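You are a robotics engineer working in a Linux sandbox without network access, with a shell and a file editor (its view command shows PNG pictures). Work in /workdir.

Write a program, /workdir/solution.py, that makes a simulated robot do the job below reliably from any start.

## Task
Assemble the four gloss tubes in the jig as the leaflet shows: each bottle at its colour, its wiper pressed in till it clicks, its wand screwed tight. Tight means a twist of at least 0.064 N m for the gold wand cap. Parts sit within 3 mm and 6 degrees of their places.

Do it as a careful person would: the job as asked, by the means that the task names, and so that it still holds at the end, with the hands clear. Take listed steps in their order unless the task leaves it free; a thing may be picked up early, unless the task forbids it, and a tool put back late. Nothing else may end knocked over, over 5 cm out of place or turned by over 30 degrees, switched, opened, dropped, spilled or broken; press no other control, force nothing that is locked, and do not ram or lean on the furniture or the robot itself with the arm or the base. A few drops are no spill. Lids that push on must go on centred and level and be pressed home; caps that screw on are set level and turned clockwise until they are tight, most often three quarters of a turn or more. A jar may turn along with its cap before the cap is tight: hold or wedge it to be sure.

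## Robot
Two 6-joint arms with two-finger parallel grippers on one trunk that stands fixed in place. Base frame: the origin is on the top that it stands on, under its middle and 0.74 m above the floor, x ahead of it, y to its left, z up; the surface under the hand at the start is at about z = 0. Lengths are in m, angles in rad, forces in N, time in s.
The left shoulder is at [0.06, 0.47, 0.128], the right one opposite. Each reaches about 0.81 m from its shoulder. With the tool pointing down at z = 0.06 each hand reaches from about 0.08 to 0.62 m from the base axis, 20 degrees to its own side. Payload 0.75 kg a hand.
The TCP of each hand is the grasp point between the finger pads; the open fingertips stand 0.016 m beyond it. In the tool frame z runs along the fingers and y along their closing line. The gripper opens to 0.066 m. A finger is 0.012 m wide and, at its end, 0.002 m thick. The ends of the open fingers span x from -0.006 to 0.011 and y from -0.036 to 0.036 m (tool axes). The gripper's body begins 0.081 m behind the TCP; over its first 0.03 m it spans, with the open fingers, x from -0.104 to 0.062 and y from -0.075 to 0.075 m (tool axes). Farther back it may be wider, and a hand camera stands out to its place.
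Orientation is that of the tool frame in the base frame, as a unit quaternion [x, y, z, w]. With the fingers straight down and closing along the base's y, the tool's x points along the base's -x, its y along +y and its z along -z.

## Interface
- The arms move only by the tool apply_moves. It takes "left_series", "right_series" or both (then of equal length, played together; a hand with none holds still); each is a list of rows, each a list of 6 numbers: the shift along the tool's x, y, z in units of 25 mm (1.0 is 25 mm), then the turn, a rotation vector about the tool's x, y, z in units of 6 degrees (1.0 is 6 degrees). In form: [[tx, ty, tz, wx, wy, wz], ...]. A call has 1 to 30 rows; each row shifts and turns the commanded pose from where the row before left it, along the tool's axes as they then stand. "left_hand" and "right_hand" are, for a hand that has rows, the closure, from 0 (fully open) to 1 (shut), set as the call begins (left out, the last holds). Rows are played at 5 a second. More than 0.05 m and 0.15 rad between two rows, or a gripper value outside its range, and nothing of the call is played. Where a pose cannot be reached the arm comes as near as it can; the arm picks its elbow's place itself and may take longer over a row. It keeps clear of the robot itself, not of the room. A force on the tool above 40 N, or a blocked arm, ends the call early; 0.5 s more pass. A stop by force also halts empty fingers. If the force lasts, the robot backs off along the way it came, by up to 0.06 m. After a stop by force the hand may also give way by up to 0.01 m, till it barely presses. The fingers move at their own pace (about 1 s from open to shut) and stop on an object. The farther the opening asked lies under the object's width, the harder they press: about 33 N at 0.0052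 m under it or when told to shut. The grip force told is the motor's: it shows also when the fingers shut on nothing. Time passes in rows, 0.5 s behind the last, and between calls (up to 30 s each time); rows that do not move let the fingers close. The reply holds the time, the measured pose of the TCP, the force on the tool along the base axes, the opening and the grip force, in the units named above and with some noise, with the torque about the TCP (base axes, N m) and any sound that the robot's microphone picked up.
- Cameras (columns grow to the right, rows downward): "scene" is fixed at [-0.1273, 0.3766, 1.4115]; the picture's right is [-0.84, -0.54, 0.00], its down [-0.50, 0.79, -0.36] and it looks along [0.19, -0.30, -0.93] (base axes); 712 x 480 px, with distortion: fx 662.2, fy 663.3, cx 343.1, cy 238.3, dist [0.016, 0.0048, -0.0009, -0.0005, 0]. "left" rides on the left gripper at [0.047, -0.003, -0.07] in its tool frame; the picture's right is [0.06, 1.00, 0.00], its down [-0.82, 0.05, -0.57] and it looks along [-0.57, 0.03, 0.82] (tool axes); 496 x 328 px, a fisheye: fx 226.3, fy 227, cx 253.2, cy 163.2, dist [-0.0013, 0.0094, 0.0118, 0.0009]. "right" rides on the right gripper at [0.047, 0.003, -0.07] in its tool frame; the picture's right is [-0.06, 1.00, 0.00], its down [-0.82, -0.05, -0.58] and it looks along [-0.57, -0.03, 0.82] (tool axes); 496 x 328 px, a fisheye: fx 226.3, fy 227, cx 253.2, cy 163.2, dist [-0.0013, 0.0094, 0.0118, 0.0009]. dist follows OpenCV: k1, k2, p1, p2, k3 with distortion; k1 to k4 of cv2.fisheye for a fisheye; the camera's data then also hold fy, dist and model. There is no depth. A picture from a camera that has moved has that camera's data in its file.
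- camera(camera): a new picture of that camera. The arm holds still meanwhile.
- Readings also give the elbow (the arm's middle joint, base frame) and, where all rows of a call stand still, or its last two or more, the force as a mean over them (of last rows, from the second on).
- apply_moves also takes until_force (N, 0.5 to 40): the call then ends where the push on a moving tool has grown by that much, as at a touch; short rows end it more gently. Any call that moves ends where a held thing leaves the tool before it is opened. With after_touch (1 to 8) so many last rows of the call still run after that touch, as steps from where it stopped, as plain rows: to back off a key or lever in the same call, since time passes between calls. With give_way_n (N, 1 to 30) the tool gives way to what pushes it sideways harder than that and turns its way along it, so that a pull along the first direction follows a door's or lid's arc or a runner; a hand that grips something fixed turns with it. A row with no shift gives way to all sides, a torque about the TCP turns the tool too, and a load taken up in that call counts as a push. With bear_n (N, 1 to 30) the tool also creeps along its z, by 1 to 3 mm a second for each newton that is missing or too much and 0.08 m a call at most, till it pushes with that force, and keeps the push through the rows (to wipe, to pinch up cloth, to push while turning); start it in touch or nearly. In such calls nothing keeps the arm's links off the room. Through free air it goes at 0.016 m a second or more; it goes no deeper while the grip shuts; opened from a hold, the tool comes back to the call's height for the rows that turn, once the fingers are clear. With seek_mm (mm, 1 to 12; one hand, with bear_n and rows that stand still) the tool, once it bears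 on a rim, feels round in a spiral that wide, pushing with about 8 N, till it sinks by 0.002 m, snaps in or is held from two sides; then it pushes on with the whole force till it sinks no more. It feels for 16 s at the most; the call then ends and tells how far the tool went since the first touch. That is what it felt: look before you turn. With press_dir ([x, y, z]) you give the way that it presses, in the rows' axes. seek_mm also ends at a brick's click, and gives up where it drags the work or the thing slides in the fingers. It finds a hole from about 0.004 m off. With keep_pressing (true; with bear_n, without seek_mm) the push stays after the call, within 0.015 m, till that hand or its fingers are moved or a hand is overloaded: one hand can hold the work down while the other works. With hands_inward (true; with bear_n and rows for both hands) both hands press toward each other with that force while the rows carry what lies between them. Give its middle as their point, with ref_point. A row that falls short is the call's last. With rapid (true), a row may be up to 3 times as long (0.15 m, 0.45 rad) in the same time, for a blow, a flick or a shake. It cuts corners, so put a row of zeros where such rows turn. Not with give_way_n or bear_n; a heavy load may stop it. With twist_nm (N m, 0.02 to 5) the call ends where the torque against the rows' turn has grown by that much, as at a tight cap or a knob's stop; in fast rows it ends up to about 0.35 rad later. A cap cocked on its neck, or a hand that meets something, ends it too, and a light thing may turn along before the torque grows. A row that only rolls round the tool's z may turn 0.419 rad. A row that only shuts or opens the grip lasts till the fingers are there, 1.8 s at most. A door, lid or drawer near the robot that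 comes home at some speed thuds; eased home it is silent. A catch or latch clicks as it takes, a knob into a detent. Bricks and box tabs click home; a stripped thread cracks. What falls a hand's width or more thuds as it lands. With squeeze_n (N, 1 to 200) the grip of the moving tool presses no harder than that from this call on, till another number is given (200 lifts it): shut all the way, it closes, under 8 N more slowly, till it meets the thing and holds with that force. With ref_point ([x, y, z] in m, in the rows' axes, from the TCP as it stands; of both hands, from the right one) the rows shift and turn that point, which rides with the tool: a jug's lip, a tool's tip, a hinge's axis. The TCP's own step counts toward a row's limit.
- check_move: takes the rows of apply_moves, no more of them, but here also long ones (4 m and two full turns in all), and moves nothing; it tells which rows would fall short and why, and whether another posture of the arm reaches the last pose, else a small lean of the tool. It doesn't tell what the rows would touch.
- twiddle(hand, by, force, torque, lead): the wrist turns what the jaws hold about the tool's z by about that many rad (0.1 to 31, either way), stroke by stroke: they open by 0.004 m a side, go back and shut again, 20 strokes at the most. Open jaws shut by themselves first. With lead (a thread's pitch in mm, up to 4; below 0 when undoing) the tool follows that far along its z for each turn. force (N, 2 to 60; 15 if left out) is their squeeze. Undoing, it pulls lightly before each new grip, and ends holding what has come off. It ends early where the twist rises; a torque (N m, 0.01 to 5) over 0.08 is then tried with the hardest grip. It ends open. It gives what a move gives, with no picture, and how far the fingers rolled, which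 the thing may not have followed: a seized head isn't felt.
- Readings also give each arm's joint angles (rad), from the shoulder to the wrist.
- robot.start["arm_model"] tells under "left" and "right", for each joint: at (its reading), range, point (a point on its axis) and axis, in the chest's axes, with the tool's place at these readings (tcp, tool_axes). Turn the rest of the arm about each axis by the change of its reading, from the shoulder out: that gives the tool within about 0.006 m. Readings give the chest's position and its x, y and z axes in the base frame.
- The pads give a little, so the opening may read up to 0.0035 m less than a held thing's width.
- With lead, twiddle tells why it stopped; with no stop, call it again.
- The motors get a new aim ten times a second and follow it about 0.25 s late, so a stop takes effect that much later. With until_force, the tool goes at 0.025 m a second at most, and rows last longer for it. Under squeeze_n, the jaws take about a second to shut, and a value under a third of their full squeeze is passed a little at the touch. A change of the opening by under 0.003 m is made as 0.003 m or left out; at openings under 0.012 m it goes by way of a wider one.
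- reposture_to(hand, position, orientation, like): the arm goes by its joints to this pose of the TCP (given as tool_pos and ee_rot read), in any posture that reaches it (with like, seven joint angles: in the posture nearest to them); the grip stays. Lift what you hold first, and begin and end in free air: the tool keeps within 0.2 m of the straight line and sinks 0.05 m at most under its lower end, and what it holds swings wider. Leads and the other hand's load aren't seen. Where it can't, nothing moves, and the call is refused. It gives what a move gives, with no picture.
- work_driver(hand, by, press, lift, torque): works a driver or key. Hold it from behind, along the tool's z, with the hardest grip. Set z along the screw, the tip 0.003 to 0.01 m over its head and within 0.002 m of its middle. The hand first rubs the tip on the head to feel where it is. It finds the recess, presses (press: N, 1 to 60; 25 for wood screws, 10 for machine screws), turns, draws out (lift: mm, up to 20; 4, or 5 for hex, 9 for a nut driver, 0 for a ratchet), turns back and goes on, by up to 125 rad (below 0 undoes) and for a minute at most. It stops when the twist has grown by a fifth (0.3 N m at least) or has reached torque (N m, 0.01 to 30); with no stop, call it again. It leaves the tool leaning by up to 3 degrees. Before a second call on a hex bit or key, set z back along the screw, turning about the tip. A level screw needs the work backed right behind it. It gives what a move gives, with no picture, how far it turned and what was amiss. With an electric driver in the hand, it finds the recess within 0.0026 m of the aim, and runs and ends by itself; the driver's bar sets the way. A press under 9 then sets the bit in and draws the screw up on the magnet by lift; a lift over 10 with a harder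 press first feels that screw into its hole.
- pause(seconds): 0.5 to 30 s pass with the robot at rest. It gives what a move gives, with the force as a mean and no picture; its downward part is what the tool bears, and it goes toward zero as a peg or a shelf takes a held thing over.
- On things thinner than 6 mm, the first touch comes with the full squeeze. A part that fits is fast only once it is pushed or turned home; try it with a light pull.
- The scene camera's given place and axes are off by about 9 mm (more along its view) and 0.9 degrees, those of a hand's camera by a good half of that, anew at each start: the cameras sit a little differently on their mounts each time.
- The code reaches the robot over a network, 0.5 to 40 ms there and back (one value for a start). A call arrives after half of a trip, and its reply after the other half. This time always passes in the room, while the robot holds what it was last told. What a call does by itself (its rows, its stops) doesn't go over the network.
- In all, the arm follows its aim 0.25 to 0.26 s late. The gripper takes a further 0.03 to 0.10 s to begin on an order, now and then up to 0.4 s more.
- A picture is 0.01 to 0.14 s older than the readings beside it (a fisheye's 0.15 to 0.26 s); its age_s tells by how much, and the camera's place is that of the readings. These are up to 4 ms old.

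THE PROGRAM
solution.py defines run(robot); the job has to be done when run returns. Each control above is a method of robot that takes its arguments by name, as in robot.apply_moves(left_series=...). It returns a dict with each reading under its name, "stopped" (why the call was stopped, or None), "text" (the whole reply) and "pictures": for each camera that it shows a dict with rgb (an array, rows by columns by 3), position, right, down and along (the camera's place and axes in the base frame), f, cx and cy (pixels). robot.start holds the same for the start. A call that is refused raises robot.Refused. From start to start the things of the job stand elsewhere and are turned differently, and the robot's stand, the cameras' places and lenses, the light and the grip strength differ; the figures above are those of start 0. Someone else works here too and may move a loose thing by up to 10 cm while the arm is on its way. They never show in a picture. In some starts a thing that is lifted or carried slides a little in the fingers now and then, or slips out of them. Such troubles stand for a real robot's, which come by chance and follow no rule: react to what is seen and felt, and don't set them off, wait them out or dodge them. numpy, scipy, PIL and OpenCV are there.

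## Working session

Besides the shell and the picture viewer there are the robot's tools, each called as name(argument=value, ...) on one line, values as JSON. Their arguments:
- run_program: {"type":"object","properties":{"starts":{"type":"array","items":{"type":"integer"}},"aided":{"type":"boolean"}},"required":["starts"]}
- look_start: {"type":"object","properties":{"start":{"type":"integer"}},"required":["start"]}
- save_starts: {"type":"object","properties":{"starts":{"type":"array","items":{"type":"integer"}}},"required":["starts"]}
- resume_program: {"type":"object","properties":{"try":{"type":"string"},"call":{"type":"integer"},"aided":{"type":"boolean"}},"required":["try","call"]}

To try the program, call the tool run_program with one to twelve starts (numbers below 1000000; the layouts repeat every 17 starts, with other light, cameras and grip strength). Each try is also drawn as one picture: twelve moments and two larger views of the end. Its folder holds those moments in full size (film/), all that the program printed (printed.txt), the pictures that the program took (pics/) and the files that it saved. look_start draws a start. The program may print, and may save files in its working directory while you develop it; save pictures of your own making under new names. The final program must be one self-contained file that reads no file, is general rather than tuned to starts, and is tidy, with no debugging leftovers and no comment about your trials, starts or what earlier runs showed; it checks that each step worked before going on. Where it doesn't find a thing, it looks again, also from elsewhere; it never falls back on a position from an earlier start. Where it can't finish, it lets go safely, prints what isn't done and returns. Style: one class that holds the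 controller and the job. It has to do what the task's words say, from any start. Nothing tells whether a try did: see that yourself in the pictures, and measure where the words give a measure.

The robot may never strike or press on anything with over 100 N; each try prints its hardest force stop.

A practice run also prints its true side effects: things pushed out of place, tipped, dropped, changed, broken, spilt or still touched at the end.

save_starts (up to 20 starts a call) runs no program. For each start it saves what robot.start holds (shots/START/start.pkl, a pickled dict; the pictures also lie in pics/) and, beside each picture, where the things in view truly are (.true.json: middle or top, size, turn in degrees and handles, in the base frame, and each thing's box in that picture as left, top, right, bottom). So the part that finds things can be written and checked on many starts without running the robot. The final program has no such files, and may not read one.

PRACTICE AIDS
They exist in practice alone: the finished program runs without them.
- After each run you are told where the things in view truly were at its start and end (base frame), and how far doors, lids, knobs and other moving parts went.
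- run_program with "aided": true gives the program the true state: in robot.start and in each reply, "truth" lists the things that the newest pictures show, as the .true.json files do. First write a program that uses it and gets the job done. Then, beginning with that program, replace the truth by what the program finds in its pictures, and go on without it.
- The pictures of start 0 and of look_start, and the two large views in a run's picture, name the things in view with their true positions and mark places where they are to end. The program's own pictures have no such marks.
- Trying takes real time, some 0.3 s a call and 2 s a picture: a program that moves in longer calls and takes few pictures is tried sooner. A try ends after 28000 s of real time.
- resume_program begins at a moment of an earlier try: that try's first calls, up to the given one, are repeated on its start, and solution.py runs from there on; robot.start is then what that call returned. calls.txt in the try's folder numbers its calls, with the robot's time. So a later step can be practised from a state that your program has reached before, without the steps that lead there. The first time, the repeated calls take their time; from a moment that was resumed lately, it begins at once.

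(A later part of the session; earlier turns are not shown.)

```bash
cd /workdir; cat src/50_motion.py
```

```text
# ---------------------------------------------------------------- the job

SURVEY = np.array([(0.36, 0.44), (0.22, 0.47), (0.14, 0.37), (0, 0.36), (0.1, 0.24), (0.3, 0.29), (0.41, 0.21), (0.22, 0.12)])
# The left hand's views of the jig: distance, then slant, bearing and heading in degrees. The right hand's mirror them.
JIG_VIEWS = ((0.27, 0, 0, 0), (0.2, 25, 0, 0), (0.2, 25, 180, 20), (0.23, 30, 90, -90), (0.21, 15, 180, -170),
             (0.24, 48, 60, -100), (0.24, 48, 125, -50))
LIFT = np.array([2.5, 8, 25, 55, 85]) * MM  # heights over a grasp on the way down to it
TIGHT_TWIST = 0.064  # N m


def new_thing(kind, T=None, seen=False):
    return Record(kind=kind, pieces=SHAPES[kind], pose=T, seen=seen, doubts=0)


class Setback(Exception):
    """A step did not work; the job looks again and tries anew."""


class GlossTubeJob:
    def __init__(self, robot):
        self.robot = robot
        self.reading = robot.start
        self.random = np.random.default_rng(0)
        self.arms = {hand: self.new_arm(hand) for hand in SIDE}
        # The furniture and the loose parts; the pose of one that is not `seen` is out of date.
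        self.things = [new_thing(kind) for kind in (*FURNITURE, *COLOURS, *["wiper", "wand"] * len(COLOURS))]
        self.jig = self.things[0]
        self.stages = dict.fromkeys(COLOURS, EMPTY)
        self.fixtures = FIXTURES + UNSEEN
        self.clutter = np.zeros((0, 2))  # spots where something lies that is no part of the job
        self.views = []
        self.hints = []  # kinds of things, with spots to look for them
        self.clicks = 0
        self.tries = 0  # how often the present step has failed

    # ------------------------------------------------------------ controller

    def new_arm(self, hand):
        """What is known of an arm: its calibration, its joints' friction, and the pose that it is aimed at."""
        aim, q = self.read_pose(hand), self.joints(hand)
        if aim[2, 2] < -np.cos(2 * DEG):  # an arm that is aimed straight down sags at its shoulder
            q[1] = np.pi - q[2] - q[4]
            aim = forward(hand, q)
        return Record(offset=np.zeros(6), mount=CAMERA_MOUNT[hand], balance=1, aim=aim, way=np.zeros(6), bias=np.zeros(6),
                      play=np.array([2.5, 9, 5, 2.5, 2.5, 3]) * 1e-3, held=None)

    def read_pose(self, hand):
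        return pose(self.reading[hand + "_tool_pos"], Rotation.from_quat(self.reading[hand + "_ee_rot"]).as_matrix())

    def joints(self, hand):
        return inverse(hand, self.read_pose(hand))

    def opening(self, hand):
        return self.reading[hand + "_grip_width"]

    def tool(self, hand):
        """Where the tool truly is."""
        return forward(hand, self.joints(hand) + self.arms[hand].offset)

    def posture(self, hand, T):
        """What the joints read when the tool truly is at T."""
        return inverse(hand, T) - self.arms[hand].offset

    def play(self, hand, aims, **options):
        """Sends aims as rows. Tells whether all of them were played."""
        arm = self.arms[hand]
        for first in range(0, len(aims), 30):
            chain = np.array([arm.aim, *aims[first:first + 30]])
            steps = inv(chain[:-1]) @ chain[1:]
            rows = np.c_[steps[:, :3, 3] / (25 * MM), rotvec(steps[:, :3, :3]) / (6 * DEG)]
            self.reading = self.robot.apply_moves(**{hand + "_series": rows.tolist()}, **options)
            self.clicks += len(re.findall("heard.*(snap|click)", self.reading["text"]))
            arm.aim = chain[-1]
            if self.reading["stopped"] or "out of reach" in self.reading["text"]:
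                arm.aim, arm.way = self.read_pose(hand), np.zeros(6)
                return False
        return True

    def drive(self, hand, commands, **options):
        """Takes the aim through joint commands, in rows as long as they may be."""
        aims, last = [], inverse(hand, self.arms[hand].aim)
        for command in commands:
            for count in itertools.count(1):
                chain = forward(hand, np.linspace(last, command, count + 1))
                steps = inv(chain[:-1]) @ chain[1:]
                if norm(steps[:, :3, 3], axis=1).max() < 0.045 and norm(rotvec(steps[:, :3, :3]), axis=1).max() < 0.147:
                    break
            aims.extend(chain[1:])
            last = command
        return self.play(hand, aims, **options)

    def lag(self, hand, q):
        """How far a command must lead each joint for the joint to reach q, going its present way."""
        arm = self.arms[hand]
        lead = arm.bias + arm.play * arm.way
        lead[1] += shoulder_load(hand, q) * (0.0014 * arm.way[1] - 0.0012) + 0.002
        return lead

    def follow(self, hand, postures, learn=True, **options):
        """Leads the joints through postures against their friction; free moves teach it more of that friction."""
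        arm = self.arms[hand]
        begin = last = self.joints(hand)
        commands = []
        for q in postures:
            moving = np.abs(q - last) > 0.0025
            arm.way = np.where(moving, np.sign(q - last), arm.way)
            last = np.where(moving, q, last)
            commands.append(q + self.lag(hand, q))
        done = self.drive(hand, commands, **options)
        if done and learn:
            miss = np.clip(postures[-1] - self.joints(hand), -0.01, 0.01) * (np.abs(postures[-1] - begin) > 0.005)
            arm.bias += 0.3 * miss
            arm.play = np.maximum(arm.play + 0.1 * miss * arm.way, 0.001)
        return done

    def glide(self, hand, *poses, step=15 * MM, **options):
        """Moves the tool straight from pose to pose."""
        postures = self.posture(hand, np.vstack([between(A, B, step) for A, B in zip([self.tool(hand), *poses], poses)]))
        if joint_room(postures).min() < -0.13:
            raise Setback("a straight move is out of reach")
        return self.follow(hand, postures, **options)

    def miss(self, hand, T, point=PAD):
        """Shift of a point of the tool, and turn, that are still to go to T."""
        now = self.tool(hand)
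        return np.r_[spot(T, point) - spot(now, point), rotvec(T[:3, :3] @ now[:3, :3].T)]

    def settle(self, hand, T, point=PAD, slack=(0.7 * MM, 1.2 * MM), tries=4):
        """Brings a point of the tool to its place at T, moving as few joints as will do."""
        arm = self.arms[hand]
        slack = np.array([slack[0], slack[0], slack[1], DEG, DEG, DEG])
        for _ in range(tries):
            error = self.miss(hand, T, point) / slack
            if np.abs(error).max() < 1:
                return
            q, now = self.joints(hand), self.tool(hand)
            near = forward(hand, q + arm.offset + 1e-4 * np.eye(6))
            J = (np.c_[spot(near, point) - spot(now, point), rotvec(near[:, :3, :3] @ now[:3, :3].T)] / slack).T / 1e-4
            subsets = J * grid(*[(0, 1)] * 6)[1:, None, :]
            across = np.swapaxes(subsets, 1, 2)
            steps = (inv(across @ subsets + 400 * np.eye(6)) @ across) @ error
            doubt = np.where(np.sign(steps) == arm.way, 0.001, 0.002)
            step = steps[np.argmin(np.sum((steps @ J.T - error) ** 2, 1) + np.sum((subsets * doubt[:, None]) ** 2, (1, 2)))]
            turning = (step != 0) & (np.sign(step) != arm.way)
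            arm.way = np.where(turning, np.sign(step), arm.way)
            self.drive(hand, [np.where(turning, q + self.lag(hand, q), inverse(hand, arm.aim)) + step])

    def relax(self, hand):
        """Takes the push off the joints, so that the tool stays put while the fingers move."""
        self.arms[hand].way, q = np.zeros(6), self.joints(hand)
        self.drive(hand, [q + self.lag(hand, q)])

    def fingers(self, hand, opening, **options):
        """Opens or shuts the fingers on the spot."""
        self.play(hand, [self.arms[hand].aim], **{hand + "_hand": 1 - opening / FULL_OPENING}, **options)

    def roll(self, hand, angle, advance=0.0, **options):
        """Rolls the hand about the fingers' axis, clockwise as it sees it, while it advances along that axis."""
        shares = np.linspace(0, 1, int(abs(angle) / 0.4) + 2)[1:]
        return self.play(hand, self.arms[hand].aim @ pose(np.outer(shares * advance, UP), turn(Z, shares * angle)), **options)

    def rest(self):
        self.reading = self.robot.pause(seconds=0.5)

    # ------------------------------------------------------------ planning

    def known(self, *left_out):
        """The pieces and poses of the things whose places are known."""
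        return [(thing.pieces, thing.pose) for thing in self.things
                if thing.pose is not None and (thing.seen or thing.kind in FURNITURE) and not any(thing is t for t in left_out)]

    def clearance(self, hand, q, opening, ignore=None, floor=0.0, underway=False):
        """How near the arm comes to anything, up to 40 mm, at each of the postures q.

        When it is under way its load counts too, and the other arm where it stands instead of where it parks.
        """
        arm, other = self.arms[hand], OTHER[hand]
        balls = np.pad(np.vstack([finger_points(width) for width in np.atleast_1d(opening)]), ((0, 0), (0, 1)))
        if underway and arm.held:
            balls = np.vstack([balls_around(arm.held.pieces, arm.held.grip), balls])
        centres, radii = arm_balls(hand, q + arm.offset, balls)
        radii[len(balls):] += 5 * MM
        gaps = np.minimum(centres[..., 2] - radii - floor, 40 * MM)
        fixtures = self.fixtures + ([] if underway else KEEP_OUT)
        for pieces, T in self.known(ignore) + [([piece], np.eye(4)) for piece in fixtures]:
            ends = np.array([piece.middle + side * piece.half for piece in pieces for side in (-1, 1)])
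            away = centres - spot(T, (ends.min(0) + ends.max(0)) / 2)
            near = np.einsum("...i,...i", away, away) < (norm(np.ptp(ends, axis=0)) / 2 + radii + gaps.min(1, keepdims=True)) ** 2
            if near.any():
                gaps[near] = np.minimum(gaps[near], distance(centres[near], pieces, T) - radii[np.nonzero(near)[1]])
        others, sizes = arm_balls(other, self.joints(other) if underway else PARKED[other], [[0, 0, -0.02, 0.04]])
        apart = norm(centres[:, len(balls) - 1:, None] - others, axis=-1) - radii[len(balls) - 1:, None] - sizes - 25 * MM
        return np.min([gaps.min(1), apart.min((1, 2)), self_clearance(hand, q + arm.offset) + 20 * MM], 0)

    def route(self, hand, goal, opening):
        """Postures by which the arm gets to a goal posture, high over the mat and well clear of everything."""
        begin, held = self.joints(hand), self.arms[hand].held
        options = dict(opening=opening, floor=45 * MM, underway=True)
        ends = np.minimum(self.clearance(hand, np.array([begin, goal]), **options) - 2 * MM, 30 * MM)
        lift = np.array([0, -1, 0.3, 0, 0.3, 0])
        routes = [[begin, goal]]
        for amount in (0.1, 0.2, 0.35, 0.5):
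            routes += [[begin, (begin + goal) / 2 + amount * lift, goal], [begin, begin + amount * lift, goal],
                       [begin, goal + amount * lift, goal], [begin, begin + amount * lift, goal + amount * lift, goal]]
        for spread in np.linspace(0, 0.55, 400):
            amounts, shares = self.random.uniform(0, 0.5, 2), self.random.uniform(0, 1, 6)
            halfway = begin + shares * (goal - begin) + self.random.normal(0, spread, 6) + amounts.mean() * lift
            routes.append([begin, begin + amounts[0] * lift / 2, halfway, goal + amounts[1] * lift / 2, goal])
        for corners, care in zip(routes, np.linspace(1, 0.2, len(routes))):
            corners = [begin, *(np.clip(q, JOINT_LOW, JOINT_HIGH) for q in corners[1:-1]), goal]
            path = np.vstack([np.linspace(a, b, int(np.abs(b - a).max() / 0.04) + 2) for a, b in zip(corners, corners[1:])])
            if held and held.kind in COLOURS:  # an open bottle stays about upright
                upright = (forward(hand, path) @ held.grip)[:, 2, 2]
                if upright.min() < min(upright[0], upright[-1]) - 0.3:
                    continue
            gone = np.abs(path[:, None] - [begin, goal]).max(-1)
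            needed = np.minimum((ends + care * 0.06 * np.maximum(gone - 0.03, 0)).min(1), care * 30 * MM)
            if np.all(self.clearance(hand, path, **options) >= needed):
                return corners[1:]
        raise Setback("no free way for the %s arm" % hand)

    def travel(self, hand, goal, opening=None):
        """Goes to a posture through free air, easing in; empty fingers may change their opening on the way."""
        options = {} if opening is None else {hand + "_hand": 1 - opening / FULL_OPENING}
        corners = [self.joints(hand)] + self.route(hand, goal, max(self.opening(hand), opening or 0))
        left = np.abs(goal - corners[-2]).max()
        easing = [goal + (corners[-2] - goal) * rest / left for rest in (0.05, 0.012) if left > 1.3 * rest]
        if not self.follow(hand, corners[1:-1] + easing + [goal], **options):
            raise Setback("the %s arm was stopped on its way" % hand)

    def park(self, hand):
        if np.abs(PARKED[hand] - self.joints(hand)).max() > 0.1:
            self.travel(hand, PARKED[hand])

    def viewpoint(self, hand, target, distance, slant=0.0, bearing=0.0, heading=None):
        """A free posture from which the camera sees a point from about this distance, slant and bearing."""
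        outward = np.arctan2(*(np.asarray(target) - SHOULDER[hand])[1::-1])
        headings = outward + np.arange(-120, 121, 30) * DEG if heading is None else heading + np.arange(-30, 31, 15) * DEG
        yaw, lean_x, lean_y, scale = grid(headings, *[np.arange(-45, 46, 15) * DEG] * 2, (1, 0.8, 1.25)).T
        lean = rot(np.c_[lean_x, lean_y, 0 * yaw]) @ rot(slant * np.array([-np.sin(bearing), np.cos(bearing), 0]))
        R = lean @ turn(Z, yaw) @ turn(Y, 12 * DEG) @ TOOL_DOWN  # puts the point above the fingers in the picture
        eyes = target + lean[:, :, 2] * distance * scale[:, None]
        q = self.posture(hand, pose(eyes - R @ self.arms[hand].mount[:3, 3], R))
        cost = (4 * np.hypot(lean_x, lean_y) + 3 * np.abs(np.log(scale)) + 0.4 * np.abs(q - self.joints(hand)).max(1)
                + (0.3 if heading is None else 1.5) * np.abs(yaw - np.mean(headings)))
        order = [i for i in np.argsort(cost) if joint_room(q[i]) > 0][:200]
        if order:
            free = self.clearance(hand, q[order], FULL_OPENING, floor=60 * MM, underway=True) > 20 * MM
            if free.any():
                return q[order[np.argmax(free)]]
        return None

    def before_mat(self, hand, T):
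        """A free posture near T in which the camera sees the held part against the bare mat."""
        arm, shifts = self.arms[hand], grid(*[np.arange(-0.12, 0.121, 0.03)] * 2, (0, 0.04))
        eye, things = (T @ arm.mount)[:3, 3], [*self.known(), (self.fixtures, np.eye(4))]
        outline = np.vstack([piece.edges[::5, 0] for piece in arm.held.pieces]) * [2, 2, 1.1]
        rays = unit(place(T @ arm.held.grip, outline) - eye)
        cost = np.array([hidden(there + rays * there[2] / np.maximum(-rays[:, 2:], 0.3), there, things).mean()
                         for there in eye + shifts]) + 2 * norm(shifts, axis=1)
        q = self.posture(hand, pose(shifts) @ T)
        free = (joint_room(q) > 0) & (self.clearance(hand, q, self.opening(hand), underway=True) > 15 * MM)
        return q[np.argmin(cost + 2 * ~free)]

    def approaches(self, hand, tools, rises, opening, ignore=None, stay=0.1):
        """How awkward it is to come straight down to each of some tool poses; infinite where it can't be done."""
        q = self.posture(hand, raised(tools[:, None], rises))
        room, lean = joint_room(q).min(1), np.arccos(np.clip(-tools[:, 2, 2], -1, 1))
        cost = lean ** 2 + 3 * np.abs(tools[:, 2, 1]) + np.exp(-room / 0.12) + stay * np.abs(q[:, -1] - self.joints(hand)).max(1)
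        able = (room > 0) & (lean < 75 * DEG) & (np.ptp(q, axis=1).max(1) < 1)
        cost[~able] = np.inf
        if able.any():
            gaps = self.clearance(hand, q[able].reshape(-1, 6), opening, ignore).reshape(-1, len(rises))
            brush = np.maximum(0.5 - gaps.min(1) / MM, 0)  # where there is no other way, a finger may brush a neighbour
            cost[able] += np.where(brush < 4.5, 2 * brush + 5 * np.exp(-gaps[:, 1:].min(1) / (4 * MM)), np.inf)
            tips = place(tools, finger_corners(np.max(opening))[:, 0].reshape(-1, 3))
            low = np.isfinite(cost) & (tips[..., 2].min(1) < 10 * MM)
            if low.any():  # keep the fingertips off whatever else lies on the mat
                cost[low] += 2 * np.nan_to_num(plan_of(self.views, tips[low].astype("f4"), ["solid"])["solid"]).mean(1)
        return Record(cost=cost, tools=tools, tops=q[:, -1])

    def choices(self, hand, kind, T, rises, **options):
        """For each hold of a part at T, the approaches to it from all round its axis."""
        way = HANDLING[kind]
        return [self.approaches(hand, T @ yaws(way.step) @ hold.tool, rises, (hold.opening, hold.width), **options)
                for hold in way.holds]

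    def best_grasp(self, hand, kind, takes, leaves=()):
        """The hold and the approach that suit both ends of a move best; after a failure, chance has a say."""
        grasps = []
        for hold, take, leave in itertools.zip_longest(HANDLING[kind].holds, takes, leaves):
            cost = take.cost + hold.cost + self.random.uniform(0, 0.7 * self.tries, len(take.cost))
            if leave:
                cost += np.min(leave.cost + 0.1 * np.abs(take.tops[:, None] - leave.tops).max(-1), 1)
            i = np.argmin(cost)
            grasps.append(Record(cost=cost[i], hand=hand, hold=hold, tool=take.tools[i], top=take.tops[i], leaves=leaves))
        return min(grasps, key=lambda grasp: grasp.cost)

    def sidestep(self, hand, tool, rises, opening, ignore):
        """A small shift that gives the fingers more room on their way down to a pose."""
        shifts = np.vstack([0 * UP, 7 * MM * yaws(45)[:, :3, 0]])
        q = self.posture(hand, raised((pose(shifts) @ tool)[:, None], rises))
        gaps = self.clearance(hand, q.reshape(-1, 6), opening, ignore).reshape(len(shifts), -1).min(1)
        return pose(shifts[np.argmax(np.minimum(gaps, 8 * MM) - 0.3 * norm(shifts, axis=1) - (joint_room(q).min(1) < -0.05))])

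    def free_spots(self, near):
        """Some spots of bare mat with room around them, the nearest to a point first."""
        spots = grid(np.arange(0.14, 0.43, 0.02), np.arange(-0.38, 0.39, 0.02), [0])
        disc = grid(*[np.arange(-0.048, 0.05, 0.008)] * 2, [0])
        clutter = plan_of(self.views, (spots[:, None] + disc[norm(disc, axis=1) < 0.05]).astype("f4"), ["solid"])["solid"]
        room = np.min([distance(spots, pieces, T) for pieces, T in self.known()], 0)
        room = np.minimum(room, distance(spots, FIXTURES, np.eye(4)) - 0.06)
        cost = norm(spots - near, axis=1) - 2 * np.minimum(room, 0.1) + 4 * np.nan_to_num(clutter, nan=1).mean(1)
        chosen = []
        for i in np.argsort(cost):
            if room[i] > 0.055 and all(norm(spots[i] - other) > 0.08 for other in chosen):
                chosen.append(spots[i])
        return chosen[:8]

    def resting_places(self, kind, near, stances=None):
        """Poses in which a part can be set down on the mat, to be taken again."""
        ways, places = resting(kind), []
        if stances is None:
            stances = [*ways[0][::15], *([] if kind == "wand" else ways[1][::len(ways[1]) // 3])]
        for free, stance in itertools.product(self.free_spots(near), stances):
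            balls = balls_around(SHAPES[kind], stance)
            offset = free - (balls[:, :3].min(0) + balls[:, :3].max(0)) * [0.5, 0.5, 0]
            if min((distance(balls[:, :3] + offset, *thing) - balls[:, 3]).min() for thing in self.known()) > 15 * MM:
                places.append(pose(offset) @ stance)
        return places
```

```bash
cd /workdir; cat src/60_seeing.py
```

```text
    # ------------------------------------------------------------ seeing

    def look(self, hand):
        """Takes a picture with a hand's camera, once the hand has come to rest."""
        self.rest()
        view = Record(hand=hand, joints=self.joints(hand), opening=self.opening(hand),
                      lens=self.robot.camera(camera=hand)["pictures"][hand])
        self.develop(view)
        return view

    def develop(self, view):
        arm = self.arms[view.hand]
        view.tool = forward(view.hand, view.joints + arm.offset)
        vars(view).update(picture_of(view.lens, arm.balance), pose=view.tool @ arm.mount)
        view.clear = clear_pixels(view, arm.mount, view.opening)

    def tour(self, hand, stations):
        """Takes pictures from those viewpoints that the hand can get to."""
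        self.park(OTHER[hand])
        views = []
        for station in stations:
            goal = self.viewpoint(hand, *station)
            if goal is not None:
                with contextlib.suppress(Setback):
                    self.travel(hand, goal, None if self.arms[hand].held else FULL_OPENING)
                    views.append(self.look(hand))
        return views

    def survey(self, hand, scatter=0.0):
        """Pictures of a hand's half of the mat."""
        targets = SURVEY * [1, SIDE[hand]] + self.random.uniform(-scatter, scatter, SURVEY.shape)
        return self.tour(hand, [(np.r_[target, 0], 0.29) for target in targets])

    def calibrate(self, scatter):
        """Surveys the mat, and finds from the fingers and the jig where the hands and their cameras truly are."""
        views, mounts = [], {}
        for hand, arm in self.arms.items():
            own = self.survey(hand, scatter)
            if len(own) < 4:
                raise Setback("the %s hand can't get to its viewpoints" % hand)
            mounts[hand] = fit_mount(hand, own)
            arm.mount, arm.balance = mounts[hand].pose, MAT_COLOUR / mat_colour([view.lens for view in own])
            for view in own:
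                self.develop(view)
            views += own
        sightings = list(filter(None, (sight_jig(view, [0.27, 0], (0.22, 0.25)) for view in views)))
        if not sightings:
            raise Setback("the jig is not in sight")
        jig = levelled(max(sightings, key=lambda seen: seen.worth).pose)
        for hand in reversed(SIDE):
            side = SIDE[hand]
            own = self.tour(hand, [(spot(jig, [0, 0.03 * side, 0.034]), reach, slant * DEG, side * bearing * DEG, side * heading * DEG)
                                   for reach, slant, bearing, heading in JIG_VIEWS])
            sightings += filter(None, (sight_jig(view, jig[:3, 3], (0.14, 0.14)) for view in own))
            views += own
        arms, jig, agreeing = adjust(sightings, mounts)
        if min(agreeing.values()) < 4 or sum(agreeing.values()) < 0.7 * len(sightings):
            raise Setback("the pictures of the jig don't agree")
        for hand, arm in self.arms.items():
            arm.offset, arm.mount = arms[hand]
        for view in views:
            self.develop(view)
        self.views, self.jig.pose, self.jig.seen = views, jig, True

    def search(self, views, thing, area):
        """Places where something like a thing shows within an area, the most convincing first."""
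        large, places = thing.kind in FURNITURE, []
        furniture = [other for other in self.things if other.seen and other.kind in FURNITURE]
        others = [(other.pieces, other.pose) for other in furniture]
        levels = [(0, area)]
        for other in [] if large else furniture:
            half = np.abs(other.pose[:2, :2]) @ other.pieces[0].half[:2] + 10 * MM
            corners = np.clip(other.pose[:2, 3] + [-half, half], *area)
            levels += [(level * MM, corners) for level in LEVELS.get(other.kind, ()) if np.ptp(corners, axis=0).min() > 0]
        cell = (6 if large else 2 if thing.kind == "wiper" else 2.5) * MM
        spread = np.array([10, 10, 1, 0.5, 0.5, 5] if large else [4, 4, 2, 5, 5, 10]) * MM_DEG
        for (level, corners), stances in itertools.product(levels, resting(thing.kind)):
            stances = raised(stances, level)
            if min(spot(stances[0], piece.middle)[2] for piece in thing.pieces) < 0:
                continue
            count = 4 if level or thing.kind in COLOURS else 10
            for score, T in sweep(views, TEMPLATES[thing.kind], stances, corners.mean(0), np.ptp(corners, axis=0) / 2, cell, count):
                centre, best = middle(thing.kind, T), best_views(views, thing.pieces, T, others)
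                if best and rests_on(centre, level, others):
                    found = best_fit(best, thing.pieces, look_alikes(thing.kind, T), spread, thing.pieces[0].middle,
                                     reaches=(10, 7, 5, 3, 2) if large else (4, 3, 2), others=others, sway=1)
                    places.append(Record(pose=supported(thing.kind, found.pose, T), worth=found.share ** 2 * np.sqrt(score)))
        return sorted(places, key=lambda found: -found.worth)

    def rummage(self, views, thing, area):
        """Places where a part that has a colour of its own shows, propped up at whatever angle."""
        main, others, spread = thing.pieces[0], self.known(), np.array([6, 6, 8, 15, 15, 15]) * MM_DEG
        spots = [blob for blob in blobs(views, main.cue, area) if min(distance(blob[1], *other) for other in others) > 4 * MM]
        for amount, centre in spots[:3]:
            best = best_views(views, thing.pieces, pose(centre - main.middle), others)
            if len(best) > 1:
                fits = [fit(best[:3], thing.pieces, T, spread, pose(centre), (8, 5, 3), others, 1)
                        for T in pose(centre) @ tumbled(thing.kind)]
                rough = max(fits, key=lambda found: found.shown * (found.share - 1 / 3))
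                found = fit(best, thing.pieces, rough.pose, spread, pose(centre), (5, 3, 2, 2), others, 1)
                if found.share ** 2 * amount > 0.28:
                    yield Record(pose=found.pose, worth=found.share ** 2 * amount / 2)

    def missing(self, kind):
        return [thing for thing in self.things if thing.kind == kind and not thing.seen]

    def candidates(self, views, kind, area):
        """Places where a missing thing of a kind may be, for as long as one is missing."""
        searches = [self.search, self.rummage] if kind in ("wand", *COLOURS) else [self.search]
        for found in (found for search in searches for found in search(views, self.missing(kind)[0], area)):
            centre = middle(kind, found.pose)
            if found.worth > 0.03 and all(distance(centre, other.pieces, other.pose) > 3 * MM for other in self.things if other.seen):
                yield found, centre
            if not self.missing(kind):
                return

    def take_stock(self, views, area=AREA):
        """Searches an area for all things whose places aren't known. Gives the spots that would bear a closer look."""
        doubtful = []
        for kind in filter(self.missing, SHAPES):
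            least, spots = {"wiper": 0.17, "wand": 0.14}.get(kind, 0.055) * 0.85 ** min(self.tries, 3), []
            for found, centre in self.candidates(views, kind, area):
                cluttered = norm(self.clutter - centre[:2], axis=1).min(initial=1) < 6 * MM
                if found.worth > (0.3 if cluttered else least):
                    thing = min(self.missing(kind), key=lambda thing: 1 if thing.pose is None else norm(thing.pose[:3, 3] - centre))
                    thing.pose, thing.seen = found.pose, True
                elif kind not in FURNITURE and not cluttered and all(norm(centre - other) > 0.08 for other in spots):
                    spots.append(centre)
            doubtful += [(kind, centre) for centre in spots[:3]]
        return doubtful

    def note_clutter(self):
        """Once all the job's things are known, whatever else shows on the mat is not to be taken for one of them."""
        if all(thing.seen for thing in self.things) and not len(self.clutter):
            spots = grid(*(np.arange(*ends, 4 * MM) for ends in AREA.T), [4 * MM])
            spots = spots[plan_of(self.views, spots.astype("f4"), ["solid"])["solid"] > 0.6]
            self.clutter = spots[np.min([distance(spots, *thing) for thing in self.known()], 0) > 40 * MM, :2]

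    def look_everywhere(self):
        self.views = [view for hand in SIDE for view in self.survey(hand, 0.03)]
        self.hints += self.take_stock(self.views)

    def follow_hints(self):
        """Takes a closer look at the spots where something has gone missing or was seen in doubt."""
        while self.hints:
            kind, centre = self.hints.pop(0)
            hand = min(SIDE, key=lambda hand: norm(centre - SHOULDER[hand]) + 0.3 * bool(self.arms[hand].held))
            bearings = (np.arange(0, 360, 90) + self.random.uniform(0, 90)) * DEG
            for colour, stage in self.stages.items():  # it may have fallen into a tube
                neck = spot(self.foot(colour), NECK_TOP * UP)
                if self.missing(kind) and next_part(colour, stage) == kind and norm((neck - centre)[:2]) < 40 * MM:
                    for view in self.tour(hand, [(neck, 0.14, 20 * DEG, bearings[0])]):
                        self.find_in_tube(view, colour, self.see_tube(view, colour))
            if self.missing(kind):
                views = self.tour(hand, [(centre * [1, 1, 0] + 0.05 * turn(Z, way)[:, 0], 0.24, 10 * DEG, way) for way in bearings])
                self.views = self.views[-32:] + views
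                self.take_stock(views, centre[:2] + np.array([[-0.15], [0.15]]))

    def lose(self, thing):
        thing.seen = False
        thing.doubts += 1
        self.hints.append((thing.kind, middle(thing.kind, thing.pose)))
        raise Setback("the %s is not where it was" % NAMES[thing.kind])

    def in_view(self, view, *left_out):
        """What may hide a thing in a view."""
        held = self.arms[view.hand].held
        return self.known(*left_out) + ([(held.pieces, view.tool @ held.grip)] if held else [])

    def see_again(self, view, thing, shifts=(-5 * MM, 0, 5 * MM)):
        """Measures a thing's place anew in a close view. Tells whether it is there, or may be for all that the view shows."""
        lying = abs(thing.pose[2, 2]) < 0.7
        spread = np.array([4, 4, 1.2, 2.5, 2.5, 6] if lying else [4, 4, 0.7, 0.5, 0.5, 6]) * MM_DEG
        if norm(view.pose[:3, 3] - thing.pose[:3, 3]) < 0.13 and thing.kind != "wand":
            spread[2] *= 3  # from this near, its size tells how far it is, but for a cap's mirroring rim
        starts = [shift @ T for T in look_alikes(thing.kind, thing.pose) for shift in pose(grid(shifts, shifts, [0]))]
        found = best_fit([view], thing.pieces, starts, spread, thing.pieces[0].middle,
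                         reaches=(8, 5, 3, 2, 2), others=self.in_view(view, thing))
        if found.shown < 20:
            return True
        there = found.share > {"wiper": 0.42, "wand": 0.54}.get(thing.kind, 0.33) * 0.9 ** min(thing.doubts, 2)
        if there:
            thing.pose = found.pose
        return there

    def see_surroundings(self, view, thing):
        """Measures anew the things around a part that is to be taken, so that the fingers can keep clear of them."""
        centre = middle(thing.kind, thing.pose)
        for other in self.things:
            if other.seen and other is not thing and distance(centre, other.pieces, other.pose) < 50 * MM:
                if other.kind in FURNITURE:
                    found = fit([view], other.pieces, other.pose, np.array([4, 4, 0.3, 0.1, 0.1, 1]) * MM_DEG,
                                pose(centre), (8, 5, 3, 2), self.in_view(view, other))
                    other.pose = found.pose if found.share > 0.4 else other.pose
                else:
                    self.see_again(view, other, (0,))

    def see_in_hand(self, view, least=0.4):
        """Measures how a part sits between the fingers, if at least a share of its outline is found. Gives that share."""
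        held = self.arms[view.hand].held
        self.feel_held(view.hand)
        if held.kind == "wiper":  # too dim in the hand's shadow; it stays as it was taken
            return 0
        frame, spread = view.tool @ pose(held.hold.point), np.array([2, 0.7, 2, 1, 2, 1.5]) * MM_DEG
        slides = grid((0, -6, 6), [0], (0, -6, 6), [0], (0, -9, 9, -18, 18, -27, 27), [0]) * MM_DEG
        fits = [fit([view], held.pieces, T, spread, frame, (7, 5, 3, 2, 2)) for T in nudged(view.tool @ held.grip, frame, slides)]
        found = max(fits, key=lambda found: found.shown * (found.share - 1 / 3 + 0.08 * (found is fits[0])))
        if found.share > least:
            held.grip = inv(view.tool) @ fit([view], held.pieces, found.pose, spread, frame, (3, 2)).pose
        return found.share

    def see_tube(self, view, colour):
        """Measures the jig and one of its tubes in a close view. Gives the pose of that tube's foot."""
        starts = pose(grid((0, -7 * MM, 7 * MM), (0, -7 * MM, 7 * MM), [0])) @ levelled(self.jig.pose)
        point, others = POCKETS[colour] + 24 * MM * UP, self.in_view(view, self.jig)
        near = best_fit([view], self.jig.pieces, starts[:1], np.array([2, 2, 1.5, 0.5, 0.5, 1]) * MM_DEG, point, others=others)
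        found = best_fit([view], self.jig.pieces, starts, np.array([6, 6, 1.5, 0.5, 0.5, 2]) * MM_DEG, point, others=others,
                         reaches=(10, 7, 5, 3, 2, 2))
        if found.share < near.share + 10 / (near.shown + 5):  # too little shows to tell that it stands elsewhere
            found = near
        if found.share < 0.42 * 0.8 ** self.tries - 8 / (found.shown + 5):
            self.lose(self.jig)
        self.jig.pose = found.pose
        foot, pieces = self.foot(colour), assembled(parts_of(colour, self.stages[colour]))
        if pieces:
            found = fit([view], pieces, foot, np.array([0.5, 0.5, 0.2, 0.4, 0.4, 1]) * MM_DEG, None, (3, 2, 2), self.in_view(view))
            foot = found.pose
        return foot

    def seated(self, view, colour, foot, stage):
        """Whether the part that a tube gets at a stage shows in its place."""
        kind, height = parts_of(colour, stage)[-1]
        spread = np.array([1, 1, 1.5, 1.5, 1.5, 2]) * MM_DEG
        found = fit([view], SHAPES[kind], raised(foot, height), spread, None, (4, 3, 2), self.in_view(view))
        return found.share > 0.3

    def cap_is_down(self, view, colour):
        """Whether a tube's cap shows at the end of its thread rather than at the beginning."""
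        foot, heights = self.see_tube(view, colour), [parts_of(colour, stage)[-1][1] for stage in (TIGHT, WAND_IN)]
        found = best_fit([view], SHAPES["wand"], raised(foot, heights), np.array([0.7, 0.7, 4, 1, 1, 1]) * MM_DEG, CAP_TOP * UP,
                         reaches=(4, 3, 2), others=self.in_view(view))
        return found.share > 0.3 and found.pose[2, 3] - foot[2, 3] < np.mean(heights)

    def see_wiper(self, view, foot):
        """How a wiper sits in a bottle's neck: straight, unless it clearly looks cocked."""
        others, spread = self.in_view(view), np.array([1.2, 1.2, 1, 6, 6, 6]) * MM_DEG
        fits = [fit([view], SHAPES["wiper"], T, spread, pose(middle("wiper", T)), (4, 3, 2), others)
                for tilt in (0, 28, 48, 70, 95) for T in foot @ wiper_in_neck(tilt)]
        return max(fits, key=lambda found: found.share + 0.06 * (found is fits[0]))

    def bare(self, view, colour, foot):
        """Whether the coloured rim of a bottle's neck shows all round."""
        rim = place(foot, 7 * MM * yaws(15)[:, :3, 0] + NECK_TOP * UP)
        return np.percentile(sample(view.cues[CUES.index(colour)], project(view, rim)), 25) > 0.3

    def find_in_tube(self, view, colour, foot):
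        """Looks for a missing part in the tube that needs it, and moves the tube on a stage if it is in its place."""
        stage = self.stages[colour]
        part = self.missing(next_part(colour, stage))[-1]
        if part.kind == "wiper":
            found = self.see_wiper(view, foot)
            there = found.share > 0.65 or not self.bare(view, colour, foot)
            if there and found.pose[2, 2] < np.cos(15 * DEG):
                part.pose, part.seen, there = found.pose, True, False
        else:
            there = self.seated(view, colour, foot, stage + 1)
        if there:
            self.things = [thing for thing in self.things if thing is not part]
            self.set_stage(colour, stage + 1)
        return there

    def check_tube(self, view, colour):
        """Makes sure that the part last put into a tube is in its place. Gives the pose of the tube's foot."""
        foot, stage = self.see_tube(view, colour), self.stages[colour] - 1
        if next_part(colour, stage):
            part = new_thing(next_part(colour, stage), foot)
            self.things.append(part)
            self.set_stage(colour, stage)
            if not self.find_in_tube(view, colour, foot):
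                if part.seen:
                    raise Setback("the %s tube's wiper has caught in the neck" % colour)
                self.lose(part)
        return foot

    def feel_held(self, hand):
        """Makes sure that the fingers still hold their part."""
        arm = self.arms[hand]
        if self.opening(hand) < 0.4 * arm.held.hold.width:
            part, arm.held = arm.held, None
            part.pose = self.tool(hand) @ part.grip
            self.things.append(part)
            self.lose(part)
```

```bash
cd /workdir; cat src/70_job.py
```

```text
    # ------------------------------------------------------------ handling

    def foot(self, colour):
        return self.jig.pose @ pose(POCKETS[colour])

    def set_stage(self, colour, stage):
        self.stages[colour] = stage
        self.jig.pieces = SHAPES["jig"] + [piece for colour, stage in self.stages.items()
                                           for piece in moved(assembled(parts_of(colour, stage)), POCKETS[colour])]

    def go_over(self, hand, T, rise, point=PAD, **options):
        """Brings the tool exactly over T: first across, then down."""
        T = raised(T, rise)
        drop = max(self.tool(hand)[2, 3] - T[2, 3], 0)
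        if np.abs(self.posture(hand, T) - self.joints(hand)).max() > 0.5:
            self.travel(hand, self.posture(hand, raised(T, drop)))
        if not self.glide(hand, *raised(T, [drop, 0] if drop > 25 * MM else [0])):
            raise Setback("the %s arm was stopped" % hand)
        self.settle(hand, T, point, **options)

    def rise(self, hand, height):
        """Lifts the tool straight up, as far as the arm reaches."""
        postures = self.posture(hand, raised(self.tool(hand), np.linspace(0, height, int(height / (20 * MM)) + 2)))
        limit = min(joint_room(postures[0]), 0) - 0.08
        return self.follow(hand, [postures[0], *itertools.takewhile(lambda q: joint_room(q) > limit, postures[1:])][1:] or postures[:1],
                           learn=False)

    def take(self, part, grasp):
        """Picks a part up, looking at it twice on the way down."""
        hand, way = grasp.hand, HANDLING[part.kind]
        self.park(OTHER[hand])
        self.travel(hand, grasp.top, grasp.hold.opening)
        view = self.look(hand)
        if not self.see_again(view, part):
            self.lose(part)
        self.see_surroundings(view, part)
        takes = self.choices(hand, part.kind, part.pose, LIFT, ignore=part, stay=2)
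        grasp = self.best_grasp(hand, part.kind, takes, grasp.leaves)
        if np.isinf(grasp.cost):
            raise Setback("there is no room to take the %s" % NAMES[part.kind])
        if abs(grasp.hold.opening - self.opening(hand)) > 3 * MM:
            self.fingers(hand, grasp.hold.opening)
        relative = inv(part.pose) @ grasp.tool
        aside = self.sidestep(hand, grasp.tool, np.linspace(way.clear, LIFT[-1], 5), grasp.hold.opening, part)
        self.go_over(hand, aside @ grasp.tool, way.clear + 3 * MM, slack=(1.5 * MM, 2 * MM))
        if not self.see_again(self.look(hand), part, (-2.5 * MM, 0, 2.5 * MM)):
            self.lose(part)
        caught = part.kind == "wiper" and middle(part.kind, part.pose)[2] > 79 * MM
        tool = raised(part.pose @ relative, 1.5 * MM * caught)  # the fingers must not take the bottle's neck along
        self.go_over(hand, tool, way.clear)
        arrived, short = self.glide(hand, tool, learn=False), -self.miss(hand, tool)[2]
        if not arrived or short > 5 * MM:
            raise Setback("the fingers met something beside the %s" % NAMES[part.kind])
        self.settle(hand, raised(tool, short * (short > 2.5 * MM)), slack=(MM, 1.2 * MM), tries=2)
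        self.relax(hand)
        self.fingers(hand, 0, squeeze_n=way.squeeze)
        if not -(2.9 + 0.7 * self.tries) * MM < self.opening(hand) - grasp.hold.width < 1.2 * MM:
            self.fingers(hand, grasp.hold.opening)
            self.lose(part)
        offset = self.miss(hand, part.pose @ relative, grasp.hold.point)[:3] @ tool[:3, :3]
        offset[Y] = 0  # the fingers centre it between them
        self.things = [thing for thing in self.things if thing is not part]
        self.arms[hand].held, part.hold, part.grip = part, grasp.hold, pose(offset) @ inv(grasp.hold.tool)
        part.doubts = int(caught)  # its tilt isn't known well enough to put it straight back
        self.rise(hand, LIFT[-1])
        self.feel_held(hand)

    def best_release(self, hand, places, rises, stay=0.1):
        """The best tool pose for leaving the held part in one of some poses, or None."""
        held = self.arms[hand].held
        if not places:
            return None
        tools = np.concatenate([T @ yaws(HANDLING[held.kind].step) @ inv(held.grip) for T in places])
        cost = self.approaches(hand, tools, rises, (held.hold.opening, held.hold.width), stay=stay).cost
        cost += 3 * norm(tools[:, :3, 3] - self.tool(hand)[:3, 3], axis=1)
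        return tools[np.argmin(cost)] if np.isfinite(cost.min()) else None

    def let_go(self, hand, rise):
        arm = self.arms[hand]
        self.relax(hand)
        self.feel_held(hand)
        self.fingers(hand, arm.held.hold.opening)
        part, arm.held = arm.held, None
        self.rise(hand, rise)
        return part

    def put_down(self, hand, places=None):
        """Sets the held part on the bare mat: in a way that it can rest in, or else as near to upright as it goes."""
        held, near = self.arms[hand].held, self.tool(hand)[:3, 3] * [1, 1, 0]
        tool = self.best_release(hand, places or self.resting_places(held.kind, near), LIFT)
        steady = tool is not None
        for T in sorted(pose(R=turn(Y, np.array([-35, 0, 35]) * DEG) @ TOOL_DOWN) @ held.grip, key=lambda T: -T[2, 2]):
            if tool is None:
                lowest = min(place(T, piece.edges[:, 0])[:, 2].min() for piece in held.pieces)
                tool = self.best_release(hand, self.resting_places(held.kind, near, yaws(90) @ raised(T, -lowest)), LIFT)
        if tool is None:
            raise Setback("there is no place to set the %s down" % NAMES[held.kind])
        self.park(OTHER[hand])
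        self.travel(hand, self.posture(hand, raised(tool, LIFT[-1])))
        T = tool @ held.grip
        self.see_in_hand(self.look(hand))
        tool = T @ inv(held.grip)
        self.go_over(hand, tool, 10 * MM)
        self.glide(hand, raised(tool, -1.5 * MM), step=4 * MM, learn=False)
        self.let_go(hand, LIFT[-1])
        held.pose, held.doubts = T, 0
        self.things.append(held)
        if not steady:
            self.lose(held)

    def clear_out(self, parts):
        """Moves one of some parts that lie awkwardly, or else a part that hems them in, to the open mat."""
        centres = np.array([middle(part.kind, part.pose) for part in parts])
        loose = [thing for thing in self.things
                 if thing.seen and thing.kind not in FURNITURE and distance(centres, thing.pieces, thing.pose).min() < 45 * MM]
        grasps = [(part, self.best_grasp(hand, part.kind, self.choices(hand, part.kind, part.pose, LIFT, ignore=part)))
                  for part in loose for hand in SIDE]
        part, grasp = min(grasps, key=lambda pair: pair[1].cost + pair[0].doubts + 6 * (pair[0].kind != parts[0].kind))
        if np.isinf(grasp.cost):
            for part in parts:
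                part.seen = False
            raise Setback("no %s can be taken where it lies" % NAMES[parts[0].kind])
        self.take(part, grasp)
        self.put_down(grasp.hand)

    def fetch(self, kind, seat, rises):
        """Gets a part of a kind into a hand so that it can go to its seat, by way of the mat if it must."""
        if not any(thing.kind == kind and thing.seen for thing in self.things):
            self.look_everywhere()
            self.follow_hints()
        parts = [thing for thing in self.things if thing.kind == kind and thing.seen]
        if not parts:
            raise Setback("no %s is in sight" % NAMES[kind])
        caught = next((part for part in parts if norm(middle(kind, part.pose) - seat[:3, 3]) < 20 * MM), None)
        parts = [caught] if caught else parts
        leaves = {hand: self.choices(hand, kind, seat, rises, ignore=caught) for hand in SIDE}
        if all(np.isinf(leave.cost).all() for hand in SIDE for leave in leaves[hand]):
            raise Setback("no hand can bring a %s to its place" % NAMES[kind])
        takes = [(part, hand, self.choices(hand, kind, part.pose, LIFT, ignore=part)) for part in parts for hand in SIDE]
        part, grasp = min(((part, self.best_grasp(hand, kind, take, leaves[hand])) for part, hand, take in takes),
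                          key=lambda pair: pair[1].cost + pair[0].doubts)
        cost, relay = grasp.cost, None
        for T in self.resting_places(kind, (middle(kind, part.pose) + seat[:3, 3]) * [0.5, 0.5, 0]) if cost > 7 else []:
            halfway = {hand: self.choices(hand, kind, T, LIFT) for hand in SIDE}
            onward = min(self.best_grasp(hand, kind, halfway[hand], leaves[hand]).cost for hand in SIDE)
            for other, hand, take in takes if onward < 5 else []:
                first = self.best_grasp(hand, kind, take, halfway[hand])
                if first.cost + onward < cost + (0 if relay is not None else 3):
                    cost, part, grasp, relay = first.cost + onward, other, first, T
            if relay is not None and cost < 8:
                break
        if np.isinf(cost):
            self.clear_out(parts)
            return
        self.take(part, grasp)
        if relay is not None:
            self.put_down(grasp.hand, [relay])

    def lower(self, hand, tool, way):
        """Feels the held part down to its seat; where it lands on the rim, it tries a little to each side."""
        tip = spot(self.arms[hand].held.grip, way.foot * UP)
        ahead = unit(tool[:3, 0] * [1, 1, 0])
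        for shift in [0 * UP, *(2.5 * MM * turn(Z, np.array([0, 180, 60, 240, 120, 300]) * DEG) @ ahead)]:
            T = pose(shift) @ tool
            self.go_over(hand, T, way.entry + 7 * MM, tip)
            self.go_over(hand, T, way.entry + 2 * MM, tip, slack=(1.1 * MM, 2 * MM), tries=3)
            for rise in way.way_in:
                moving = self.glide(hand, raised(T, rise), step=6 * MM, learn=False)
                self.feel_held(hand)
                height = -self.miss(hand, T, tip)[2]
                if not moving or height > rise + 3.5 * MM:
                    break
            if height < way.home:
                return True
            self.rise(hand, way.entry + 7 * MM - height)
        return False

    def insert(self, colour):
        """Takes a tube to its next stage by putting in its bottle, its wiper or its wand."""
        stage = self.stages[colour] + 1
        kind, height = parts_of(colour, stage)[-1]
        way, seat = HANDLING[kind], raised(self.foot(colour), height)
        rises = np.linspace(way.way_in[-1] + 7 * MM, way.entry + 45 * MM, 5)
        for hand, arm in self.arms.items():
            if arm.held and (arm.held.kind != kind or arm.held.doubts or self.best_release(hand, [seat], rises) is None):
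                self.put_down(hand)
        hand = next((hand for hand, arm in self.arms.items() if arm.held), None)
        if hand is None:
            self.fetch(kind, seat, rises)
            return
        held = self.arms[hand].held
        self.park(OTHER[hand])

        def release(stay):
            tool = self.best_release(hand, [seat], rises, stay)
            if tool is None:
                held.doubts += 1
                raise Setback("the %s has slid in the fingers" % NAMES[kind])
            return tool

        share = 0
        if kind == "wand":  # its white stem doesn't show against the jig
            self.travel(hand, self.before_mat(hand, raised(release(0.1), rises[-1])))
            share = self.see_in_hand(self.look(hand))
        self.travel(hand, self.posture(hand, raised(release(0.1), rises[-1])))
        for looks in range(4):
            view = self.look(hand)
            self.see_in_hand(view, max(share - 0.1, 0.4))
            seat = self.see_tube(view, colour) @ pose(height * UP)
            tool, tip = release(3), spot(held.grip, way.foot * UP)
            if looks and norm(self.miss(hand, tool, tip)[:2]) < 3 * MM:
                break
            self.go_over(hand, tool, way.entry + 10 * MM, tip, slack=(1.5 * MM, 2 * MM))
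        clicks = self.clicks
        if not self.lower(hand, tool, way):
            held.doubts += 1
            raise Setback("the %s doesn't go in" % NAMES[kind])
        self.let_go(hand, way.clear + 20 * MM)
        self.set_stage(colour, WIPER_HOME if kind == "wiper" and self.clicks > clicks else stage)
        self.check_tube(self.look(hand), colour)

    def come_down_on(self, colour, height, point, opening):
        """Brings the better placed hand straight over a tube. Gives it, and its pose with a point of it at that height."""
        def options(foot):
            return foot @ pose(height * UP) @ yaws(15) @ pose(R=TOOL_DOWN) @ pose(-point)

        rises = np.array([4, 10, 40]) * MM
        hand, ways = min(((hand, self.approaches(hand, options(self.foot(colour)), rises, opening)) for hand in SIDE),
                         key=lambda pair: pair[1].cost.min())
        if np.isinf(ways.cost.min()):
            raise Setback("no hand gets straight over the %s tube" % colour)
        i = np.argmin(ways.cost + self.random.uniform(0, self.tries, len(ways.cost)))
        self.park(OTHER[hand])
        self.travel(hand, ways.tops[i], 40 * MM)
        self.go_over(hand, options(self.check_tube(self.look(hand), colour))[i], 20 * MM, point, slack=(1.5 * MM, 2 * MM))
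        return hand, options(self.see_tube(self.look(hand), colour))[i]

    def press(self, colour):
        """Pushes a wiper's flange down with both fingertips until it clicks."""
        hand, tool = self.come_down_on(colour, parts_of(colour, WIPER_IN)[-1][1] + WIPER_TOP, PAD, 10 * MM)
        self.fingers(hand, 9.5 * MM)
        self.go_over(hand, tool, 5 * MM)
        clicks = self.clicks
        for depth in np.array([0, 6, 11, 15, 19, 23, 27, 31]) * MM:
            if not self.glide(hand, raised(tool, -depth), step=1, learn=False) or self.clicks > clicks:
                break
        self.rise(hand, 40 * MM)
        if self.clicks == clicks:
            raise Setback("the %s tube's wiper didn't click" % colour)
        self.set_stage(colour, WIPER_HOME)

    def twist(self, hand):
        """The torque that resists a clockwise turn of the hand."""
        return self.reading[hand + "_moment"][2]

    def screw(self, colour):
        """Turns a wand's cap clockwise, stroke by stroke, until the twist shows that it is tight."""
        opening = 37 * MM
        hand, tool = self.come_down_on(colour, parts_of(colour, WAND_IN)[-1][1] + CAP_TOP - MM, np.zeros(3), opening)
        side = -SIDE[hand]  # the sign with which the last joint turns clockwise
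        rolls = np.arange(-2.8, 2.81, 0.1) - side * self.posture(hand, tool)[5]
        free = self.clearance(hand, self.posture(hand, tool @ pose(R=turn(Z, rolls))), opening) > MM
        first, last = rolls[~free & (rolls < 0)].max(initial=rolls[0] - 0.1) + 0.1, rolls[~free & (rolls > 0)].min(initial=rolls[-1] + 0.1) - 0.1
        self.go_over(hand, tool, 0, np.zeros(3))
        start, turned, tight, friction = side * self.joints(hand)[5], 0.0, False, []

        def angle():
            return side * self.joints(hand)[5] - start

        while not tight and turned < 7 * np.pi and last - first > 0.8:
            self.fingers(hand, opening)
            self.roll(hand, first - angle())
            for _ in range(2):
                self.roll(hand, 0.05)
                friction.append(self.twist(hand))
            self.settle(hand, tool @ pose(min(turned / (2 * np.pi), 2) * PITCH * UP, turn(Z, angle())), np.zeros(3), (MM, 1.5 * MM), 3)
            self.fingers(hand, 0, squeeze_n=22 + 4 * self.tries)  # the fingers slip before the thread can strip
            twists = np.zeros(5)
            while not tight and angle() < last - 0.1 and 17 * MM < self.opening(hand) < 24 * MM:
                step = 0.1 if twists[-2:].max() > TIGHT_TWIST else min(last - angle(), 0.33)
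                self.roll(hand, step, step * PITCH / (2 * np.pi))
                turned += step
                twists = np.r_[twists[1:], self.twist(hand) - np.mean(friction)]
                tight = twists.min() > TIGHT_TWIST and twists.mean() > 1.6 * TIGHT_TWIST
            if not 17 * MM < self.opening(hand) < 24 * MM:
                break
        if tight and turned < 2 * np.pi and not self.tries:  # so soon, it may sit cocked on the thread: take the stroke back
            self.roll(hand, first - angle(), (first - angle()) * PITCH / (2 * np.pi))
            tight = False
        self.fingers(hand, opening)
        self.rise(hand, 45 * MM)
        if not tight:
            raise Setback("the %s tube's cap didn't come tight" % colour)
        self.set_stage(colour, TIGHT)
        if not self.cap_is_down(self.look(hand), colour):
            self.set_stage(colour, WAND_IN)
            raise Setback("the %s tube's cap isn't down" % colour)

    # ------------------------------------------------------------ the whole job

    def prepare(self):
        """Calibrates, and finds the furniture and the parts."""
        for hand in sorted(SIDE, key=lambda hand: -abs(self.tool(hand)[1, 3])):
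            self.park(hand)
        self.calibrate(0.03 * bool(self.tries))
        self.hints = self.take_stock(self.views)
        if not all(thing.seen for thing in self.things if thing.kind in FURNITURE):
            self.look_everywhere()
        leaflet = self.things[FURNITURE.index("leaflet")]
        back = leaflet.pose[0, 3] + 0.14 if leaflet.seen else self.jig.pose[0, 3] + 0.4  # the leaflet stands before the wall
        self.fixtures = [*FIXTURES, wall(back / MM)]

    def advance(self, colour):
        """Works on a tube until it is at its next stage."""
        stage = self.stages[colour]
        self.follow_hints()
        self.note_clutter()
        if not self.jig.seen:
            self.look_everywhere()
        if not self.jig.seen:
            raise Setback("the jig is not in sight")
        if stage in (WIPER_IN, WAND_IN):
            self.empty_hands()
            (self.press if stage == WIPER_IN else self.screw)(colour)
        for _ in range(5):
            if self.stages[colour] == stage:
                self.insert(colour)

    def empty_hands(self):
        for hand, arm in self.arms.items():
            if arm.held:
                self.put_down(hand)

    def recover(self):
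        """After a setback: notes what has slipped from the fingers, and lifts the hands away from the work."""
        for hand, arm in self.arms.items():
            if arm.held:
                with contextlib.suppress(Setback):
                    self.feel_held(hand)
            lowest = min(spot(self.tool(hand), PAD)[2], spot(self.tool(hand) @ arm.held.grip, HANDLING[arm.held.kind].foot * UP)[2] if arm.held else 1)
            if lowest < 0.12:
                self.rise(hand, 0.125 - lowest)

    def attempt(self, step, *arguments):
        """Runs a step, and tells whether it went without a setback."""
        try:
            step(*arguments)
            return True
        except (Setback, self.robot.Refused) as setback:
            print("Setback:", setback)
        with contextlib.suppress(Setback, self.robot.Refused):
            self.recover()
        return False

    def run(self):
        ready, failures = False, collections.Counter()
        while not ready and self.tries < 3:
            ready = self.attempt(self.prepare)
            self.tries += 1
        while ready:
            pending = [(stage, failures[colour, stage] // 3, order, colour) for order, (colour, stage) in enumerate(self.stages.items())
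                       if stage < TIGHT and failures[colour, stage] < 7]
            if not pending:
                break
            stage, *_, colour = min(pending)
            self.tries = failures[colour, stage]
            self.attempt(self.advance, colour)
            failures[colour, stage] += self.stages[colour] <= stage
        self.attempt(self.empty_hands)
        for hand in SIDE:
            self.attempt(self.park, hand)
        for colour, stage in self.stages.items():
            print("The %s tube is %s." % (colour, "finished" if stage == TIGHT else "not finished: " + TO_DO[stage]))


def run(robot):
    GlossTubeJob(robot).run()
```

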